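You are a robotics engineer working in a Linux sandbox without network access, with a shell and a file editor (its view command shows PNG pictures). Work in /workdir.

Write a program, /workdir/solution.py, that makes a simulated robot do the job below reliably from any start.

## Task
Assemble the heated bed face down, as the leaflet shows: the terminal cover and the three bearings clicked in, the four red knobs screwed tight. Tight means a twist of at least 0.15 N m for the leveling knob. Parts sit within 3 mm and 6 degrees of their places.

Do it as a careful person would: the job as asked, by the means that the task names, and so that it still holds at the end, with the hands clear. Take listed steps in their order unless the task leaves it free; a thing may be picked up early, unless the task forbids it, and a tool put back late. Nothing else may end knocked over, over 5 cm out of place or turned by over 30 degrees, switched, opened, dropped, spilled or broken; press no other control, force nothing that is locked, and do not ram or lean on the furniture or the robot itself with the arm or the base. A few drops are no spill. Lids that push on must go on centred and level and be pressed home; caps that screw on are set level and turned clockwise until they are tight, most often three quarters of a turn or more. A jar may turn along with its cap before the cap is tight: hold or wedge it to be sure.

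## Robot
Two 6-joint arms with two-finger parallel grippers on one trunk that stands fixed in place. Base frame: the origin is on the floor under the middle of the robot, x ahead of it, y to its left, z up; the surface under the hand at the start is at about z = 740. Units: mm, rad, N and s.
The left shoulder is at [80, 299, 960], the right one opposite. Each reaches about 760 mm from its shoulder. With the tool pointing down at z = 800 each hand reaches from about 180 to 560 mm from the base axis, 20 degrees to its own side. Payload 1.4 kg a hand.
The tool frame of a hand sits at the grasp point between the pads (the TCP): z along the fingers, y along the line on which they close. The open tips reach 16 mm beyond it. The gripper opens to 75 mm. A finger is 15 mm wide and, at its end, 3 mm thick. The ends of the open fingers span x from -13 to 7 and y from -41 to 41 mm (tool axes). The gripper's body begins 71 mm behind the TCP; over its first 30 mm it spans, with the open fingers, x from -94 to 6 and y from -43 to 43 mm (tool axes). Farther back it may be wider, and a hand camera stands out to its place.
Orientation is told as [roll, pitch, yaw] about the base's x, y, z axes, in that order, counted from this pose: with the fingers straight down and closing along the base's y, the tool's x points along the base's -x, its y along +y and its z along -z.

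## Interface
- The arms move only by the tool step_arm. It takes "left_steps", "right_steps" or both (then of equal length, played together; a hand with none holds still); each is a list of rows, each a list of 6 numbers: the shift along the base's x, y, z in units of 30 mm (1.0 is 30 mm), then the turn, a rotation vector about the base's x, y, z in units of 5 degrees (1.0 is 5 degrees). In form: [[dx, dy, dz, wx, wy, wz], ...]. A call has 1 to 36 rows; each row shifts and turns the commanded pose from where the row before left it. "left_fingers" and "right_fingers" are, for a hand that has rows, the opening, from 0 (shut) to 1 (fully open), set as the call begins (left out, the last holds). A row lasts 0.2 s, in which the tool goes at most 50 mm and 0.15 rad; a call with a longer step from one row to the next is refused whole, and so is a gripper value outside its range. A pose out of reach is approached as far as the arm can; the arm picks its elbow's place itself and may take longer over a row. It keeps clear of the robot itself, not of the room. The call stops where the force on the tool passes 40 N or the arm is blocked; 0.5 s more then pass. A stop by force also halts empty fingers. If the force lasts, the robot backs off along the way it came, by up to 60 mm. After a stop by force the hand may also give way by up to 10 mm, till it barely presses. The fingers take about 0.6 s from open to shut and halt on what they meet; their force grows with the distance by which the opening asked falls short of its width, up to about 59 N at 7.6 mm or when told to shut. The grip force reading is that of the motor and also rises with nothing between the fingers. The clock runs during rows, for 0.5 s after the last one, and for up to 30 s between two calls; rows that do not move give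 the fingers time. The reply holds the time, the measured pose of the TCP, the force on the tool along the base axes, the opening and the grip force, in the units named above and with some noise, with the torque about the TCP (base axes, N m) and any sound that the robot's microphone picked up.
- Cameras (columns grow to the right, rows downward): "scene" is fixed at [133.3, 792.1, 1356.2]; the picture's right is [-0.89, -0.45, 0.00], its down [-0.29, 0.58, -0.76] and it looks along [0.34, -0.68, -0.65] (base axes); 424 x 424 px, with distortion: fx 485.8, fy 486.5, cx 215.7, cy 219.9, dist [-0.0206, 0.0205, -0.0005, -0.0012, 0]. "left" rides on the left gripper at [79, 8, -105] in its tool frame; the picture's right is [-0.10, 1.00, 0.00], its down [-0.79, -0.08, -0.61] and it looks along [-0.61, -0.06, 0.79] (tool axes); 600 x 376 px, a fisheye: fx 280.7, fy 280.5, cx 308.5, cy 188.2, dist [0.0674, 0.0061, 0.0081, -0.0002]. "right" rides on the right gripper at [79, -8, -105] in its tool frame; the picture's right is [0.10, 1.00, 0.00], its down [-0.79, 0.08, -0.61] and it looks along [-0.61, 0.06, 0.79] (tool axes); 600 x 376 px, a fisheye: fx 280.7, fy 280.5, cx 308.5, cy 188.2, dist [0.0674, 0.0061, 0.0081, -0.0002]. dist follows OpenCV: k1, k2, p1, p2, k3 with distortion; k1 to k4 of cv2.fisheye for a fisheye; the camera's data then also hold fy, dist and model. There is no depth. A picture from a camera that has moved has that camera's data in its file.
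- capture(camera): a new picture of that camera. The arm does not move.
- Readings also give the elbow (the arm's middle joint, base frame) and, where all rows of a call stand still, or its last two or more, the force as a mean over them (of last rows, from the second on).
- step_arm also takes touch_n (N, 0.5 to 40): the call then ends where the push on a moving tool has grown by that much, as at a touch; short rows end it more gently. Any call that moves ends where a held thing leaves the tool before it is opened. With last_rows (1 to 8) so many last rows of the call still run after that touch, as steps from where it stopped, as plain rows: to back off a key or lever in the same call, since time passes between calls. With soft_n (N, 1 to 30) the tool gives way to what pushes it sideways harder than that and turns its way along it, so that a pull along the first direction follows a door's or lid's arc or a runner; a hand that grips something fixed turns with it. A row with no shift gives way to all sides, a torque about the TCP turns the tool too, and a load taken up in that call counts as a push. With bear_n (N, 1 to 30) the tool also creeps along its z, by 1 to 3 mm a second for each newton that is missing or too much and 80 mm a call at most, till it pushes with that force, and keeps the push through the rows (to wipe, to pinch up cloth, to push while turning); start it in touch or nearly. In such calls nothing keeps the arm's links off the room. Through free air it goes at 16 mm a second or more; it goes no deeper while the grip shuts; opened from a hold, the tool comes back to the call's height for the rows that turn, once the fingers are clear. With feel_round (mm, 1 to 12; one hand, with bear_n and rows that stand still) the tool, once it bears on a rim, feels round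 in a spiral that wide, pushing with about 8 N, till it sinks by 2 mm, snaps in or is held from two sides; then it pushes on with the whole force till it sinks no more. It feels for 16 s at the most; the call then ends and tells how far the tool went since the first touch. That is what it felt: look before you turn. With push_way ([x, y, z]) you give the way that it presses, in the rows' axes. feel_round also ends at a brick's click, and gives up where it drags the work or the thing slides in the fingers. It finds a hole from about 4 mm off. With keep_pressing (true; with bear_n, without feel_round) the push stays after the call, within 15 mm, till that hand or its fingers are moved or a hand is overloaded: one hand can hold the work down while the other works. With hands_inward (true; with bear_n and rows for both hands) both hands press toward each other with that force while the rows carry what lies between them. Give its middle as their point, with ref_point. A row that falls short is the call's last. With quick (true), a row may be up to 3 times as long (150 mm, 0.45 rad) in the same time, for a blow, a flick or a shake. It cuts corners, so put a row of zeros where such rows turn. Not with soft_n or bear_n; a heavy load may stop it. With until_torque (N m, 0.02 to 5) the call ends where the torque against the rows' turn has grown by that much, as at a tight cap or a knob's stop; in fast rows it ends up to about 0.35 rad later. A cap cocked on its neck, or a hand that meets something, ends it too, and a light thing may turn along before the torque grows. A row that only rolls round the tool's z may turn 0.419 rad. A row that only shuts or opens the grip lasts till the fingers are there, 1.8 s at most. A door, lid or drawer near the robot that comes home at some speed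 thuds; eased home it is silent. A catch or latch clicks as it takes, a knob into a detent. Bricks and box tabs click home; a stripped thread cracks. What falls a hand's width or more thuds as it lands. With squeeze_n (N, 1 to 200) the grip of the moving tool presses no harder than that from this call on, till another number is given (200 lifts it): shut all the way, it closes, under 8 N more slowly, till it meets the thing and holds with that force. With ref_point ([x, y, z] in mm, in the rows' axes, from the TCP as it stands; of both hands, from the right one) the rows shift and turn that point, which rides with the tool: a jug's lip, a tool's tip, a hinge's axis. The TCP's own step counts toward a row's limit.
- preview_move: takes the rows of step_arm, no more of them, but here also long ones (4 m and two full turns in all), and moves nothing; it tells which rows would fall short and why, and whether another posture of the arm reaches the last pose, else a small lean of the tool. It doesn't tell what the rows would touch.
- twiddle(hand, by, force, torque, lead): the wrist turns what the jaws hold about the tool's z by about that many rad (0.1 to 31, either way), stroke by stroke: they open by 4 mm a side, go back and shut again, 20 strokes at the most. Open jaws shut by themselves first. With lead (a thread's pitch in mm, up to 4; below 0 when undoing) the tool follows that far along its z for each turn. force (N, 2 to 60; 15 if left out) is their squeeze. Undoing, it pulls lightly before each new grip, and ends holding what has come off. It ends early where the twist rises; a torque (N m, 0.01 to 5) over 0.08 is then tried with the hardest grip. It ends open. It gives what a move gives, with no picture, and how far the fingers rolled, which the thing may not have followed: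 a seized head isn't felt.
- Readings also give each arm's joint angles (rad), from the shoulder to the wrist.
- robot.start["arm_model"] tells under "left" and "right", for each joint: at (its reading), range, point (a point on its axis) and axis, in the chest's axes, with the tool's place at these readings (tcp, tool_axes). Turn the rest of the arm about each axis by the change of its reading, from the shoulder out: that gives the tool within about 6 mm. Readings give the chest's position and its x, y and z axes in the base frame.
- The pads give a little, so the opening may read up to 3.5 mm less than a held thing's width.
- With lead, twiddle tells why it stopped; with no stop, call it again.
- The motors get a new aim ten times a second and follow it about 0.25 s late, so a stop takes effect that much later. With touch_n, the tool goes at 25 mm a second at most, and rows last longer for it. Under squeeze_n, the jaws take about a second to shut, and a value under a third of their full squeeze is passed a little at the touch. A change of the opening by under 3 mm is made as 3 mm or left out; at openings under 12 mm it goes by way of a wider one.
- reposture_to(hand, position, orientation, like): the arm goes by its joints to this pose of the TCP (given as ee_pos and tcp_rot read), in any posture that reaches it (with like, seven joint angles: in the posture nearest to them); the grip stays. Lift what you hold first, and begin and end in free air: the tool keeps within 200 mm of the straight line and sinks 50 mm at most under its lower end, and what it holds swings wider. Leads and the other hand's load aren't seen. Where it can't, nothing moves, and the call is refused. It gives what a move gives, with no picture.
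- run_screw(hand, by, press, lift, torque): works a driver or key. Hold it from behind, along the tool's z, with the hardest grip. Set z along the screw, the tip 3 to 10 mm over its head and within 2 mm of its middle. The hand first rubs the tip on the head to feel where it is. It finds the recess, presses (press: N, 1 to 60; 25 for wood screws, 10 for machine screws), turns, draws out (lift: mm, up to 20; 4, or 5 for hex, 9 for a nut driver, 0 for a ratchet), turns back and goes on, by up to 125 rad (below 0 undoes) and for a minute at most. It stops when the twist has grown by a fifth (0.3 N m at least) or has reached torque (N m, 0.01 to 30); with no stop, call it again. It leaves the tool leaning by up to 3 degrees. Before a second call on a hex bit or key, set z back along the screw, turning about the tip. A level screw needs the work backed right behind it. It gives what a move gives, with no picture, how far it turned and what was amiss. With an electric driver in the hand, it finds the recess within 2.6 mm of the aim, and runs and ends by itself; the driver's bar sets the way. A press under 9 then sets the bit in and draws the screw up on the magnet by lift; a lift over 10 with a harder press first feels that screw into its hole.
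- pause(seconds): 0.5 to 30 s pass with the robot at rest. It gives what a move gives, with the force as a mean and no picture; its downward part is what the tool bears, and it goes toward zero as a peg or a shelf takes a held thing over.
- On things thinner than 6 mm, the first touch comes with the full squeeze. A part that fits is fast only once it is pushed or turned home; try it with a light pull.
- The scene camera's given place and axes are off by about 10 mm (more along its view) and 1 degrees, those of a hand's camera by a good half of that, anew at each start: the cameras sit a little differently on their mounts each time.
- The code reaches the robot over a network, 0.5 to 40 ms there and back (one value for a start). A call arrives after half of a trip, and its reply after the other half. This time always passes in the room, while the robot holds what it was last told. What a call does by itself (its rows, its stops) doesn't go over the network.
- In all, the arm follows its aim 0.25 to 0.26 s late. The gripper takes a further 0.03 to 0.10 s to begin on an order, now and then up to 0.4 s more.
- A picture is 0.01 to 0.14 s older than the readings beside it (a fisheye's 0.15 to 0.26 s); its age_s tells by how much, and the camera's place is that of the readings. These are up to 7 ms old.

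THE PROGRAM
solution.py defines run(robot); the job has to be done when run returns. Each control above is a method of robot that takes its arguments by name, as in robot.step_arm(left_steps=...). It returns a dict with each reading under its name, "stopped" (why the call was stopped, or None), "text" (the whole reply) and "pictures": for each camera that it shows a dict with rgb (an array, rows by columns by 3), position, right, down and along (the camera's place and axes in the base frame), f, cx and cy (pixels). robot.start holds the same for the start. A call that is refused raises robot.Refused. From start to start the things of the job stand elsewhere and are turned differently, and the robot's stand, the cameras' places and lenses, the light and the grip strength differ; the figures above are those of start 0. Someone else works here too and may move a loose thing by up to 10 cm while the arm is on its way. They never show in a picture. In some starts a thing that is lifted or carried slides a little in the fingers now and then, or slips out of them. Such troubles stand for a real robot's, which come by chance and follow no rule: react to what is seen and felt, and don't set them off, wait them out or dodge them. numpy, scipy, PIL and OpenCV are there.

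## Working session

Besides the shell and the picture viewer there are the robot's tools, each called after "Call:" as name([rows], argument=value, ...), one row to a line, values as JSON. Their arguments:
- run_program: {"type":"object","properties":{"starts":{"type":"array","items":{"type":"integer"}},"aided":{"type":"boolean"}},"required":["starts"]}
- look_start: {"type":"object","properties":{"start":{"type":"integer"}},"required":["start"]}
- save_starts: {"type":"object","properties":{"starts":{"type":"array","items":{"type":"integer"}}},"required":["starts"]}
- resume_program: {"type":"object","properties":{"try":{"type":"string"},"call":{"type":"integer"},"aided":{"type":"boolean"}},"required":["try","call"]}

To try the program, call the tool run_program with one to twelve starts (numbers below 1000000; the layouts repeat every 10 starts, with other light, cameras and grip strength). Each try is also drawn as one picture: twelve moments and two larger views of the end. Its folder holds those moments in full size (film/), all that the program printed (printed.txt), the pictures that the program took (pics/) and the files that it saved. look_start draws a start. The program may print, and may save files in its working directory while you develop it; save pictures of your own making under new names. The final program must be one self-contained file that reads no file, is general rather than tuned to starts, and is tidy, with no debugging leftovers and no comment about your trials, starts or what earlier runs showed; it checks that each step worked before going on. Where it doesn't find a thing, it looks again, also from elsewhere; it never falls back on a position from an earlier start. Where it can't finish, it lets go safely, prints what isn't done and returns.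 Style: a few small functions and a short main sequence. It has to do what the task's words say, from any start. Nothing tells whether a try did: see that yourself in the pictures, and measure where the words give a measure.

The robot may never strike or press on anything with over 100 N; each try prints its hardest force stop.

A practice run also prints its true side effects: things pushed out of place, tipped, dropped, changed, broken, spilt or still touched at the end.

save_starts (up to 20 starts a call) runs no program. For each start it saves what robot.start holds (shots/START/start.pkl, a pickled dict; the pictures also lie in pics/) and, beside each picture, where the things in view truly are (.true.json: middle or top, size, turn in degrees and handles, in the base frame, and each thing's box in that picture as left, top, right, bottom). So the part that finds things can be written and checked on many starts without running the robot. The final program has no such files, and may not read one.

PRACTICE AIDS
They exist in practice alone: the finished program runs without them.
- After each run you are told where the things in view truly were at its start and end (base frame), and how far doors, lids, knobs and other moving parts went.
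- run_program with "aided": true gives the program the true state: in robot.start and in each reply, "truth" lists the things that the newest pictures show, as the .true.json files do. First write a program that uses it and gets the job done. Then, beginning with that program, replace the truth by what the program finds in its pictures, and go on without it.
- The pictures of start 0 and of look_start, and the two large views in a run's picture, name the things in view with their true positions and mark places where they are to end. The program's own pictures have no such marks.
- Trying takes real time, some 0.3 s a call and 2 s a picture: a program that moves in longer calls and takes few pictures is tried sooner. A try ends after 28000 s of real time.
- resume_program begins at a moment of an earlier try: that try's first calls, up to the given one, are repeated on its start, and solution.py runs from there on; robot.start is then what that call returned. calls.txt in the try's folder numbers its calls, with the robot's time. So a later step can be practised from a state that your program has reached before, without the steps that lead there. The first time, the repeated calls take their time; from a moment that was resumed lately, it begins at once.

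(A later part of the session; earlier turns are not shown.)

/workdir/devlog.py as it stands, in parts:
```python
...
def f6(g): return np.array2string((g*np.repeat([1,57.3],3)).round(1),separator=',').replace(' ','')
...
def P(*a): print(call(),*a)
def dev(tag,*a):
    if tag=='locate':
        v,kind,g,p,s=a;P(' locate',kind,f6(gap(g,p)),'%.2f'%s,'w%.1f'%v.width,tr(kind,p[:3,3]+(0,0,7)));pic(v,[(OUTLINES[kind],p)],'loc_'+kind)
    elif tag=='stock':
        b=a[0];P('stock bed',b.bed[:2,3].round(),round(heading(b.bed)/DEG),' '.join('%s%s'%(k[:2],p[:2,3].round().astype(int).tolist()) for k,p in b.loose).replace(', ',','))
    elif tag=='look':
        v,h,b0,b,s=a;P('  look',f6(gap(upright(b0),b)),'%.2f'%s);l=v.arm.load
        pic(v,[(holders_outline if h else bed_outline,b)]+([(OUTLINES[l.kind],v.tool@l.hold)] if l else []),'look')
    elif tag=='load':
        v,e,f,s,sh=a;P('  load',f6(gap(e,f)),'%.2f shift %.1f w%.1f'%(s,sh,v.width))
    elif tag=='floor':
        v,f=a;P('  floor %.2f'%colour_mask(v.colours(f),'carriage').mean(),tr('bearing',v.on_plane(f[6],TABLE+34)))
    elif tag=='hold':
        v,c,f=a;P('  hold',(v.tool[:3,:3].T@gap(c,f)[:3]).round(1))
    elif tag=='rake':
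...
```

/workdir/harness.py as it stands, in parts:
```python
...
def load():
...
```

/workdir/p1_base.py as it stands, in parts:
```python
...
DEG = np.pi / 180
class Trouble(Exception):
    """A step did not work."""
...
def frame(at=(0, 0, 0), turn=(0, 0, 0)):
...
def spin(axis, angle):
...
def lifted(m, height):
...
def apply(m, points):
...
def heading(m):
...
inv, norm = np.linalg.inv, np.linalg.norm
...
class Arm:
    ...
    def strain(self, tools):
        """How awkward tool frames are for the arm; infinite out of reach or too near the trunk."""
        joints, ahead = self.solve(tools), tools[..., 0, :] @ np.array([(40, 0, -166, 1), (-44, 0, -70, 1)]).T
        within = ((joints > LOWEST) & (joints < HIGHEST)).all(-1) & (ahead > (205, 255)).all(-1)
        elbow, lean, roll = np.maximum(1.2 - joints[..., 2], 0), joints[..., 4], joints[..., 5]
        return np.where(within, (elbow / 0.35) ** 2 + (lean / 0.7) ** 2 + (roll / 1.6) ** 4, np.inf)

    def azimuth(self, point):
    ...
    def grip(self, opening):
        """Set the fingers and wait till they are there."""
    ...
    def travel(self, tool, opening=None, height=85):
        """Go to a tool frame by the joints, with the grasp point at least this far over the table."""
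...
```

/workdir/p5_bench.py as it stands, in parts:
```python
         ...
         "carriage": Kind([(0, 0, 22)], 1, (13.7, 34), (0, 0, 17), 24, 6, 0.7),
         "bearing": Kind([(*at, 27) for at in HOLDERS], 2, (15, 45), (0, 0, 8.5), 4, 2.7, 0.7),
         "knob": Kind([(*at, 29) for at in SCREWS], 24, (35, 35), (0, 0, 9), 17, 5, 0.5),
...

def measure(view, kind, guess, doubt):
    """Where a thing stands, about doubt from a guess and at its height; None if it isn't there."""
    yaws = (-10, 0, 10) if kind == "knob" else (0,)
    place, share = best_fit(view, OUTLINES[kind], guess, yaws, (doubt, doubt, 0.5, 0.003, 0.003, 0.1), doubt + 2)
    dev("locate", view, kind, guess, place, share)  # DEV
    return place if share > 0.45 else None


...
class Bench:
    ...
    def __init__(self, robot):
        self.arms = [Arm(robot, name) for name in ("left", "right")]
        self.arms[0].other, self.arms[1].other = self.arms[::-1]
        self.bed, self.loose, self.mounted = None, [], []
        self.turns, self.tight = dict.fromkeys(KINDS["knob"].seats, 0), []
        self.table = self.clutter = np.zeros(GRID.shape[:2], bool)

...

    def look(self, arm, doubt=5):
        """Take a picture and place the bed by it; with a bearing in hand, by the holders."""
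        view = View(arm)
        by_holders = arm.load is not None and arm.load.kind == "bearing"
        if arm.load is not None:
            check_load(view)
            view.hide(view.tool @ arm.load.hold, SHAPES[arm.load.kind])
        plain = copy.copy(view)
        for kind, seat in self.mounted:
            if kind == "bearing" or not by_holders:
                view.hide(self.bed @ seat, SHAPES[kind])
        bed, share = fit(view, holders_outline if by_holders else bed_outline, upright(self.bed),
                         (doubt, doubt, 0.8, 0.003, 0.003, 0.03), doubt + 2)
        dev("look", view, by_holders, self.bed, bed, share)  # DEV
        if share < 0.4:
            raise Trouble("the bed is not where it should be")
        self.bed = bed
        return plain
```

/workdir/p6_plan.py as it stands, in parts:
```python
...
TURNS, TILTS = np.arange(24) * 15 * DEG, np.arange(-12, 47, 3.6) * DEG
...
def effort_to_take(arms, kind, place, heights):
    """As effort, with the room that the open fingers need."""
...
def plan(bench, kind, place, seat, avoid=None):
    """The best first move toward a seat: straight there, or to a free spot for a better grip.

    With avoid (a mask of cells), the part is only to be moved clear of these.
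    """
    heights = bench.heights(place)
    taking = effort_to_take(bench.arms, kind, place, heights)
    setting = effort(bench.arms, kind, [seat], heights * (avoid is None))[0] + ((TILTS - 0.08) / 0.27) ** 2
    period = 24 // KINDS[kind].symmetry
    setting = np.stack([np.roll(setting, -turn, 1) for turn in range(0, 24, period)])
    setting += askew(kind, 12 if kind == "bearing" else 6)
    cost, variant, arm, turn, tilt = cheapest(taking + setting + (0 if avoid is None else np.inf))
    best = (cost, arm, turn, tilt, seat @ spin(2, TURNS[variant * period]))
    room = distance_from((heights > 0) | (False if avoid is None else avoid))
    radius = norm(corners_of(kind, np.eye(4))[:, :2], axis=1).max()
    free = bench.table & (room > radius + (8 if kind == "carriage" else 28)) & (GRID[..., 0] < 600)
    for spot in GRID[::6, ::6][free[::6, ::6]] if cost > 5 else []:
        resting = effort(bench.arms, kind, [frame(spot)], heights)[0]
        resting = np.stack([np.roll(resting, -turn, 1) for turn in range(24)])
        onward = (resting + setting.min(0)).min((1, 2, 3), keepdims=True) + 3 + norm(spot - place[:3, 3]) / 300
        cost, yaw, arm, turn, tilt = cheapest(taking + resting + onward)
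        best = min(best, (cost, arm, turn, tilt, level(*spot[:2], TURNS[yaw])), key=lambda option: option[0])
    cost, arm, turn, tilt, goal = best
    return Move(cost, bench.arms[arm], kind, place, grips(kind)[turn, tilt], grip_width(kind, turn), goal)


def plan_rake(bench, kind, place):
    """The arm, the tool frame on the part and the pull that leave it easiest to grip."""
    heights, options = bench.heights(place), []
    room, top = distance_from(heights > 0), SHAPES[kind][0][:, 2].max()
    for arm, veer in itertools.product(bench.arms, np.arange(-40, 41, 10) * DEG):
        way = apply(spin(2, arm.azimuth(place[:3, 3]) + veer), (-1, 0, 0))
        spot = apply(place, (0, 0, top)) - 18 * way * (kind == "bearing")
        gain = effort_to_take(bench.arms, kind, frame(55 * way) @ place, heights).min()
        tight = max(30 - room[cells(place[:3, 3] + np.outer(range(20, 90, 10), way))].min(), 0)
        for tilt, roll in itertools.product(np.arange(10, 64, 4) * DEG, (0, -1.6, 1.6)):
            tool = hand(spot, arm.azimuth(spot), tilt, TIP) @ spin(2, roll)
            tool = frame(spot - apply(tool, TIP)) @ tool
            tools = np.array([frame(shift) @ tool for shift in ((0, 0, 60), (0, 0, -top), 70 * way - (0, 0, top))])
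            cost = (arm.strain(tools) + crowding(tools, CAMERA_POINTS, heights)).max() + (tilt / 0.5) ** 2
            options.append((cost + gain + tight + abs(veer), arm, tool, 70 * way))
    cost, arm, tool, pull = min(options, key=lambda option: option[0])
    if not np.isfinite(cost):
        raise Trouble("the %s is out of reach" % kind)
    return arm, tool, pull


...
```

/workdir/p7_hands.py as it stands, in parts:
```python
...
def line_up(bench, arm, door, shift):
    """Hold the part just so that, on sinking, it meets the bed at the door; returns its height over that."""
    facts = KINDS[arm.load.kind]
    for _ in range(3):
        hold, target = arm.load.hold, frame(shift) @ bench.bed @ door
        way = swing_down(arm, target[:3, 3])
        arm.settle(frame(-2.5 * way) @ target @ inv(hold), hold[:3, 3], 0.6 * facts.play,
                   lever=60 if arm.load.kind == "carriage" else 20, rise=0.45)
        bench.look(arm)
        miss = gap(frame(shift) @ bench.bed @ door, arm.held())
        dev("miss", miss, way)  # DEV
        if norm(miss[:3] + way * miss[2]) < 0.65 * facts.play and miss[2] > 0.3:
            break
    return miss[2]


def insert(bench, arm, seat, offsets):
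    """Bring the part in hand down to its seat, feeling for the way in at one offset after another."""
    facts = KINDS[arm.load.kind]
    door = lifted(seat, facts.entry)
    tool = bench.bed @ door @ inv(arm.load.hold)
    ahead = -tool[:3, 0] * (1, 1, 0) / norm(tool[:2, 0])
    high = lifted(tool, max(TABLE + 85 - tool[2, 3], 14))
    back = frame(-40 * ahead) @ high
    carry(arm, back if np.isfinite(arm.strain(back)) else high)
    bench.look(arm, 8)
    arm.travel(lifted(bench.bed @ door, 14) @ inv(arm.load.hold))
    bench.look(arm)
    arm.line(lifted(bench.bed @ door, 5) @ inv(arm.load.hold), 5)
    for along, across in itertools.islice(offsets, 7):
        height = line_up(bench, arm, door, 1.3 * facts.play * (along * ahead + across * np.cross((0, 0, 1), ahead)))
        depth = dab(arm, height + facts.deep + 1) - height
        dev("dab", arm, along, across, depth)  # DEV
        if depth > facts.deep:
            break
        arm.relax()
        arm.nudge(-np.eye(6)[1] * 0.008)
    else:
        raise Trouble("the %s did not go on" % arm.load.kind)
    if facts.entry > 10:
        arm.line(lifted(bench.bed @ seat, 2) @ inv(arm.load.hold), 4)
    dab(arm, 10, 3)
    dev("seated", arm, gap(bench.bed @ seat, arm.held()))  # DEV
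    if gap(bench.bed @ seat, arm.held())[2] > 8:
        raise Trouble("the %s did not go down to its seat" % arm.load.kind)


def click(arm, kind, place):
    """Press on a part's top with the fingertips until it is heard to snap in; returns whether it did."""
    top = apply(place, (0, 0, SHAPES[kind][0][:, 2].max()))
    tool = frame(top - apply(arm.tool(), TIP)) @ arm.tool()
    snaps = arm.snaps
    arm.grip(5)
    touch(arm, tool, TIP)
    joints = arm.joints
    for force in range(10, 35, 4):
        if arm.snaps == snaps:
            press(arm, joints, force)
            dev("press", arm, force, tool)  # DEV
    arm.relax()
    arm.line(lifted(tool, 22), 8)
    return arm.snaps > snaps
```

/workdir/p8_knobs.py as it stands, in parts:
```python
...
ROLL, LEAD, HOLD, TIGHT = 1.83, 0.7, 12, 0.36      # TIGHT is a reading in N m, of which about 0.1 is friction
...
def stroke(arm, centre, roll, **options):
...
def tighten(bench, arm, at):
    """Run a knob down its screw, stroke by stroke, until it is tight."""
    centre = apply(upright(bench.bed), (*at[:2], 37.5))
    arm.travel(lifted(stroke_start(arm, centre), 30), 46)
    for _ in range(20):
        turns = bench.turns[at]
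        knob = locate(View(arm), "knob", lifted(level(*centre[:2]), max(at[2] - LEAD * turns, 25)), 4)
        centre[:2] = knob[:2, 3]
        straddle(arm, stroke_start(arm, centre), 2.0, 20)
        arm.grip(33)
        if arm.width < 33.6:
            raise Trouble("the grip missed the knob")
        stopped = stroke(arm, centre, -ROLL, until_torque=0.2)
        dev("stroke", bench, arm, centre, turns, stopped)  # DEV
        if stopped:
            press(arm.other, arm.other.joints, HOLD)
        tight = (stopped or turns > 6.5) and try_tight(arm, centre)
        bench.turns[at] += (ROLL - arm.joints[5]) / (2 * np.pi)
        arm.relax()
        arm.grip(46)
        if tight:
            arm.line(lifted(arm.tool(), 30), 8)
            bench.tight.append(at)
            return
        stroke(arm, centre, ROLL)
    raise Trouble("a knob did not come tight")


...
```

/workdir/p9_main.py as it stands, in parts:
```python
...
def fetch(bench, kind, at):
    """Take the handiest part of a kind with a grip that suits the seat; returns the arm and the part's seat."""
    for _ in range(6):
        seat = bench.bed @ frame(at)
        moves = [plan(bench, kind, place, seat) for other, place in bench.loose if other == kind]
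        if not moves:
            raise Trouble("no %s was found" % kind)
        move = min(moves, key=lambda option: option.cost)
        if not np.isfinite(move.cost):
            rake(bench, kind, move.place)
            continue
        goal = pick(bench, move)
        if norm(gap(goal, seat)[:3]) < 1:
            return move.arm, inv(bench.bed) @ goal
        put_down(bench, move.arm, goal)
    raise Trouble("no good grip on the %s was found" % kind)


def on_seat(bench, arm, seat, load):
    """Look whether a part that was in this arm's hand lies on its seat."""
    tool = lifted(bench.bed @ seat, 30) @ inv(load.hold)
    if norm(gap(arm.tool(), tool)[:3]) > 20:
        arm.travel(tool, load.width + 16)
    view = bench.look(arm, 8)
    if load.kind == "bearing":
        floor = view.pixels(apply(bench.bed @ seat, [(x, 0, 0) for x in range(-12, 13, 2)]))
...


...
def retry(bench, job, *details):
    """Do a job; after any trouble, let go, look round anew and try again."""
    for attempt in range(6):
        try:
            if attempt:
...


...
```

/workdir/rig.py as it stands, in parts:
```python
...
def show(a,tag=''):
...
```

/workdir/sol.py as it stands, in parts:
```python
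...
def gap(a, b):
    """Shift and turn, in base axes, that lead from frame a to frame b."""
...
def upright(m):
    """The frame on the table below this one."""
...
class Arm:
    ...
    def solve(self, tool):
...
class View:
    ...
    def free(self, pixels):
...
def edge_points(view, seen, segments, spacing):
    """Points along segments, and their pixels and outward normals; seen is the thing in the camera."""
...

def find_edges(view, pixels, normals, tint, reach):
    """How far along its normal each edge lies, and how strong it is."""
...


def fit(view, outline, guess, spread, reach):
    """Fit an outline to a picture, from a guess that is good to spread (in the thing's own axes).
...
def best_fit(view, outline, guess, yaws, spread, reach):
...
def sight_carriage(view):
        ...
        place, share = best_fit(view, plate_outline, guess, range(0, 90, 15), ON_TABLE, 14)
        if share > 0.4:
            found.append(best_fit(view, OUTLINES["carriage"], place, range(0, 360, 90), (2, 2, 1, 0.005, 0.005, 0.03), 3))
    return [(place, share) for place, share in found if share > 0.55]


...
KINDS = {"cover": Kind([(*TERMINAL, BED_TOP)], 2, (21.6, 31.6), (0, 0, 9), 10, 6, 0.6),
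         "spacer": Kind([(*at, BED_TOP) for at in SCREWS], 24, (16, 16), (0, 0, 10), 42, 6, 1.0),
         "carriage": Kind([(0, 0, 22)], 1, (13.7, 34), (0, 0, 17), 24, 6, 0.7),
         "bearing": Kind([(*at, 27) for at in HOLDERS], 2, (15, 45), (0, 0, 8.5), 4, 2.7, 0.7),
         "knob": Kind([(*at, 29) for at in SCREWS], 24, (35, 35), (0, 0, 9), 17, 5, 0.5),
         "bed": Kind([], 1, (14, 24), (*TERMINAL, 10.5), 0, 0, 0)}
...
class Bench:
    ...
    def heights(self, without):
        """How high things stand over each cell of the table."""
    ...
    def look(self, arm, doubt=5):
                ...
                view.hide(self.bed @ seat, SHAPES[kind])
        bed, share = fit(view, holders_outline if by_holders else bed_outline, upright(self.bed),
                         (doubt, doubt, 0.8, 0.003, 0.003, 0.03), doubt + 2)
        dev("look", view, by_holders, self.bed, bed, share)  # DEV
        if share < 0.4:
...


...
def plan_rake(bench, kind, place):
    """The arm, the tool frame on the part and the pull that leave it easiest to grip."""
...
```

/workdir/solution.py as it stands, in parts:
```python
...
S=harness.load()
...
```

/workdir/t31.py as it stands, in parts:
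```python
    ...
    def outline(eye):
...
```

View /workdir/v/a.png

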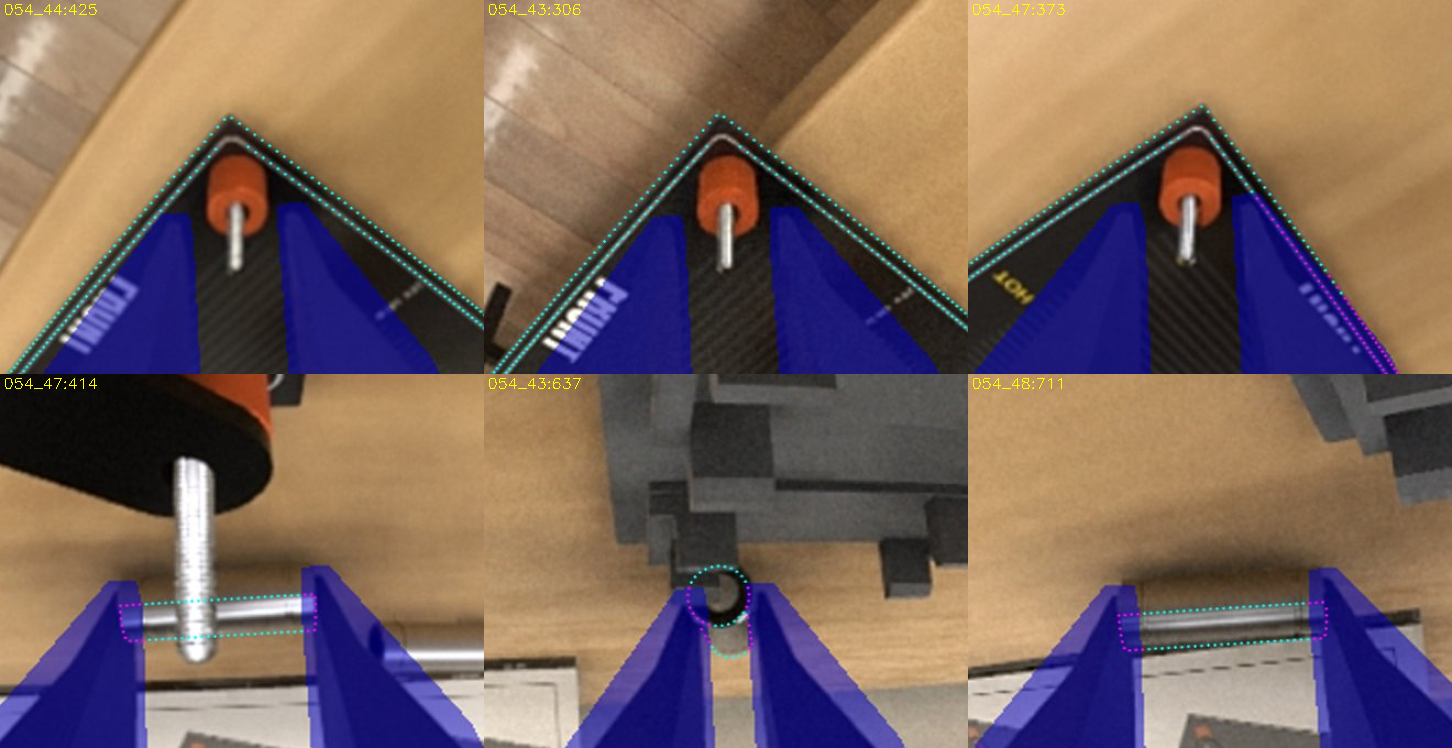

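```bash
cd /workdir && cp -r p?_*.py old/ 2>/dev/null; python - <<'E'
import re
def sub(f,a,b):
    s=open(f).read();assert s.count(a)==1,(f,a,s.count(a));open(f,'w').write(s.replace(a,b))
sub('p1_base.py','(ahead > (205, 255))','(ahead > (222, 262))')
sub('p5_bench.py','(0, 0, 8.5), 4, 2.7, 0.7)','(0, 0, 8.5), 4, 4.7, 0.7)')
sub('p5_bench.py','''def measure(view, kind, guess, doubt):
    """Where a thing stands, about doubt from a guess and at its height; None if it isn't there."""
    yaws = (-10, 0, 10) if kind == "knob" else (0,)
    place, share = best_fit(view, OUTLINES[kind], guess, yaws, (doubt, doubt, 0.5, 0.003, 0.003, 0.1), doubt + 2)
    dev("locate", view, kind, guess, place, share)  # DEV
    return place if share > 0.45 else None
''','''def measure(view, kind, guess, doubt, least=0.4):
    """Where a thing stands, about doubt from a guess and at its height; None if it isn't there."""
    yaws, fits = (-10, 0, 10) if kind == "knob" else (0,), []
    for shift in 0.8 * doubt * np.array([(0, 0, 0), (1, 0, 0), (-1, 0, 0), (0, 1, 0), (0, -1, 0)]):
        fits.append(best_fit(view, OUTLINES[kind], guess @ frame(shift), yaws,
                             (doubt, doubt, 0.5, 0.003, 0.003, 0.1), doubt + 2))
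        if fits[-1][1] > 0.75 or doubt < 4:
            break
    place, share = max(fits, key=lambda found: found[1])
    dev("locate", view, kind, guess, place, share)  # DEV
    return place if share > least else None
''')
sub('p5_bench.py','''        self.turns, self.tight =''','''        self.bed_seen, self.whim = False, 0
        self.turns, self.tight =''')
sub('p5_bench.py','''    def look(self, arm, doubt=5):''','''    def look(self, arm, doubt=5, needed=True):''')
sub('p5_bench.py','''        if share < 0.4:
            raise Trouble("the bed is not where it should be")
        self.bed = bed
''','''        self.bed_seen = share > 0.4
        if self.bed_seen:
            self.bed = bed
        elif needed:
            raise Trouble("the bed is not where it should be")
''')
sub('p6_plan.py','taking = effort_to_take(bench.arms, kind, place, heights)\n','taking = effort_to_take(bench.arms, kind, place, heights) + bench.whim\n')
sub('p6_plan.py','''    """The arm, the tool frame on the part and the pull that leave it easiest to grip."""''','''    """The arm, the tool frame on the part and the pull that leave it easiest to grip.

    A bearing is either dragged along its axis or rolled across it, from behind.
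    """''')
sub('p6_plan.py','''    for arm, veer in itertools.product(bench.arms, np.arange(-40, 41, 10) * DEG):
        way = apply(spin(2, arm.azimuth(place[:3, 3]) + veer), (-1, 0, 0))
        spot = apply(place, (0, 0, top)) - 18 * way * (kind == "bearing")
        gain = effort_to_take(bench.arms, kind, frame(55 * way) @ place, heights).min()
''','''    for arm, turn in itertools.product(bench.arms, range(0, 24, 6 if kind == "bearing" else 1)):
        way = apply(spin(2, heading(place) + TURNS[turn]), (1, 0, 0))
        nearing = -way @ apply(spin(2, arm.azimuth(place[:3, 3])), (1, 0, 0))
        if nearing < 0.5:
            continue
        spot = apply(place, (0, 0, top)) - way * (20 if kind == "bearing" and turn % 12 else 4)
        gain = min(effort_to_take(bench.arms, kind, frame(55 * way) @ place, heights).min(), 20)
''')
sub('p6_plan.py','cost + gain + tight + abs(veer)','cost + gain + tight - 10 * nearing')
sub('p7_hands.py','''        bench.look(arm)
        miss =''','''        bench.look(arm, needed=False)
        miss =''')
sub('p7_hands.py','''    bench.look(arm, 8)
    arm.travel(lifted(bench.bed @ door, 14) @ inv(arm.load.hold))
    bench.look(arm)
''','''    bench.look(arm, 8, needed=False)
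    arm.travel(lifted(bench.bed @ door, 14) @ inv(arm.load.hold))
    bench.look(arm, 5 if bench.bed_seen else 8, needed=not bench.bed_seen)
''')
sub('p7_hands.py','''    for along, across in itertools.islice(offsets, 7):''','''    snaps = arm.snaps
    for along, across in itertools.islice(offsets, 7):''')
sub('p7_hands.py','if depth > facts.deep:','if depth > facts.deep or arm.snaps > snaps:')
sub('p8_knobs.py','stopped = stroke(arm, centre, -ROLL, until_torque=0.2)','stopped = turns > 6.5 or stroke(arm, centre, -ROLL, until_torque=0.2)')
sub('p8_knobs.py','tight = (stopped or turns > 6.5) and try_tight','tight = stopped and try_tight')
sub('p9_main.py','for _ in range(6):\n        seat','for _ in range(10):\n        seat')
sub('p9_main.py','view = bench.look(arm, 8)\n    if load.kind','view = bench.look(arm, 8, needed=False)\n    if load.kind')
sub('p9_main.py','bench.bed @ seat, 2)\n','bench.bed @ seat, 2, 0.25)\n')
sub('p9_main.py','''    """Do a job; after any trouble, let go, look round anew and try again."""
    for attempt in range(6):
''','''    """Do a job; after any trouble, let go, look round anew and try again, with other grips if it recurs."""
    for attempt in range(6):
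        chance = np.random.default_rng(attempt)
        bench.whim = max(attempt - 1, 0) * (chance.random((2, len(TURNS), 1)) + chance.random(len(TILTS)))
''')
E
cat t49.py; cat t47.py
```

```text
from rep import *
import sys
S.dev=lambda *a:None
for s in (33,35,34):
    A,V=replay(f'050_start{s}')
    B,bed=pickle.load(open(f'runs/050_start{s}/state0.pkl','rb'))
    for a,b in zip(A.values(),B): a.errors=b.errors
    V=[v for v in V if v.call>84]
    for v in V: v.refresh()
    b=Bench.__new__(Bench);b.arms=list(A.values());b.bed=bed;b.loose=[];b.mounted=[];b.table=b.clutter=np.zeros(GRID.shape[:2],bool)
    b.make_room=lambda *a:None;S.survey=lambda arm,shift:[v for v in V if v.arm is arm]
    b.take_stock();b.bed=berth(b)[0];b.loose=[p for p in b.loose if p[0] in('bearing','knob')]
    for k,p in b.loose:
        if k=='bearing' and p[0,3]>640:
            import time;t0=time.time()
            try: arm,t,pull=plan_rake(b,k,p);print(s,p[:2,3].round(),round(heading(p)/DEG),'take %.1f'%effort_to_take(b.arms,k,p,b.heights(p)).min(),arm.name,'tilt %.0f'%(np.arccos(-t[2,2])/DEG),arm.solve(t).round(2),pull.round(),'%.1fs'%(time.time()-t0))
            except Trouble as e: print(s,p[:2,3],e)
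from rep import *
def views(run):
    A,V=replay(run);b,k,c=pickle.load(open(f'runs/{run}/step2.pkl','rb'))
    for a in b.arms: A[a.name].errors=a.errors
    for v in V: v.refresh()
    return {v.call:v for v in V}
if __name__=='__main__':
  ims=[]
  for run,calls in(('052_start39',(135,455)),('052_start37',(402,444)),('052_start30',(828,))):
    V=views(run)
    for c in calls:
        v=V[c];pad=apply(v.tool,PAD)
        best=max((best_fit(v,bearing_outline,level(*pad[:2]+d),range(0,180,20),ON_TABLE,8) for d in((0,0),(8,0),(-8,0),(0,8),(0,-8))),key=lambda f:f[1])
        seen=inv(v.camera)@best[0];print(run,c,'%.2f'%best[1],v.balance)
        for seg,tint in bearing_outline(inv(seen)[:3,3]):
            pts,pix,nor=edge_points(v,seen,seg,7);fr=v.free(pix);o,s=find_edges(v,pix[fr],nor[fr],tint,2)
            print('  ',tint,s.round().astype(int).tolist())
        m=v.pixels(apply(best[0],[(0,0,7.5)]))[0];d=v.pixels(apply(best[0],[(0,5,7.5)]))[0]-m;d/=norm(d)
        pr=v.colours(m+np.arange(-26,27,3)[:,None]*d);print('   R',pr[:,0].round().astype(int).tolist(),'\n   R-B',(pr[:,0]-pr[:,2]).round().astype(int).tolist())
```

```bash
cd /workdir && cat > ed.py <<'E'
def sub(f,a,b):
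    s=open(f).read();assert s.count(a)==1,(f,a,s.count(a));open(f,'w').write(s.replace(a,b))
E
python - <<'E'
from ed import sub
sub('p5_bench.py','self.bed_seen, self.whim = False, 0\n        self.turns, self.tight = dict.fromkeys(KINDS["knob"].seats, 0), []','self.turns, self.tight, self.whim = dict.fromkeys(KINDS["knob"].seats, 0), [], 0')
sub('p5_bench.py','def look(self, arm, doubt=5, needed=True):\n        """Take a picture and place the bed by it; with a bearing in hand, by the holders."""','def look(self, arm, doubt=5):\n        """Take a picture and place the bed by it, unless it is hidden; with a bearing in hand, by the holders."""')
sub('p5_bench.py','''        bed, share = fit(view, holders_outline if by_holders else bed_outline, upright(self.bed),
                         (doubt, doubt, 0.8, 0.003, 0.003, 0.03), doubt + 2)
''','''        outline = holders_outline if by_holders else bed_outline
        bed, share = fit(view, outline, upright(self.bed), (doubt, doubt, 0.8, 0.003, 0.003, 0.03), doubt + 2)
''')
sub('p5_bench.py','''        self.bed_seen = share > 0.4
        if self.bed_seen:
            self.bed = bed
        elif needed:
''','''        if share > 0.4:
            self.bed = bed
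        elif length_in_view(view, outline, self.bed) > 150:
''')
sub('p2_vision.py','''def find_edges(''','''def length_in_view(view, outline, place):
    """How many pixels of an outline the picture would show."""
    seen = inv(view.camera) @ place
    segments = np.vstack([segments for segments, _ in outline(inv(seen)[:3, 3])])
    return view.free(edge_points(view, seen, segments, 1)[1]).sum()


def find_edges(''')
sub('p7_hands.py','bench.look(arm, needed=False)','bench.look(arm)')
sub('p7_hands.py','bench.look(arm, 8, needed=False)','bench.look(arm, 8)')
sub('p7_hands.py','bench.look(arm, 5 if bench.bed_seen else 8, needed=not bench.bed_seen)','bench.look(arm)')
sub('p9_main.py','bench.look(arm, 8, needed=False)','bench.look(arm, 8)')
sub('devlog.py',"P('  look',f6(gap(upright(b0),b)),'%.2f'%s)","P('  look',f6(gap(upright(b0),b)),'%.2f'%s,length_in_view(v,holders_outline if h else bed_outline,b))")
E
cat > t51.py <<'E'
import harness;S=harness.load()
from sol import *
import pickle,time
S.dev=lambda *a:None
for s in (43,45,47,42):
    b,k,c=pickle.load(open(f'runs/054_start{s}/step{5 if s!=42 else 1}.pkl','rb'));b.whim=0
    for kind,p in b.loose:
        e=effort_to_take(b.arms,kind,p,b.heights(p)).min()
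        if e>9:
            t0=time.time()
            try: arm,t,pull=plan_rake(b,kind,p);print(s,kind,p[:2,3].round(),round(heading(p)/DEG),'take %.1f'%e,arm.name,'tilt %.0f'%(np.arccos(-t[2,2])/DEG),arm.solve(t).round(2),pull.round(),'%.1fs'%(time.time()-t0))
            except Trouble as ex: print(s,p[:2,3],ex)
E
python t51.py
```

```text
43 bearing [716. 108.] -3 take inf left tilt 46 [-0.2   1.29  0.93  0.09 -0.04  1.53] [-70.   3.   0.] 0.2s
43 bearing [693. -16.] 98 take inf right tilt 54 [ 0.36  1.38  0.84 -0.07  0.04 -1.52] [-69. -10.   0.] 0.2s
45 bearing [678. -26.] 34 take inf right tilt 46 [ 0.48  1.24  1.03  0.11 -0.05  1.48] [-58. -39.   0.] 0.1s
42 cover [703. 312.] 55 take inf left tilt 38 [-0.07  1.17  1.08  0.2   0.07 -1.43] [-70.   6.   0.] 1.0s
```

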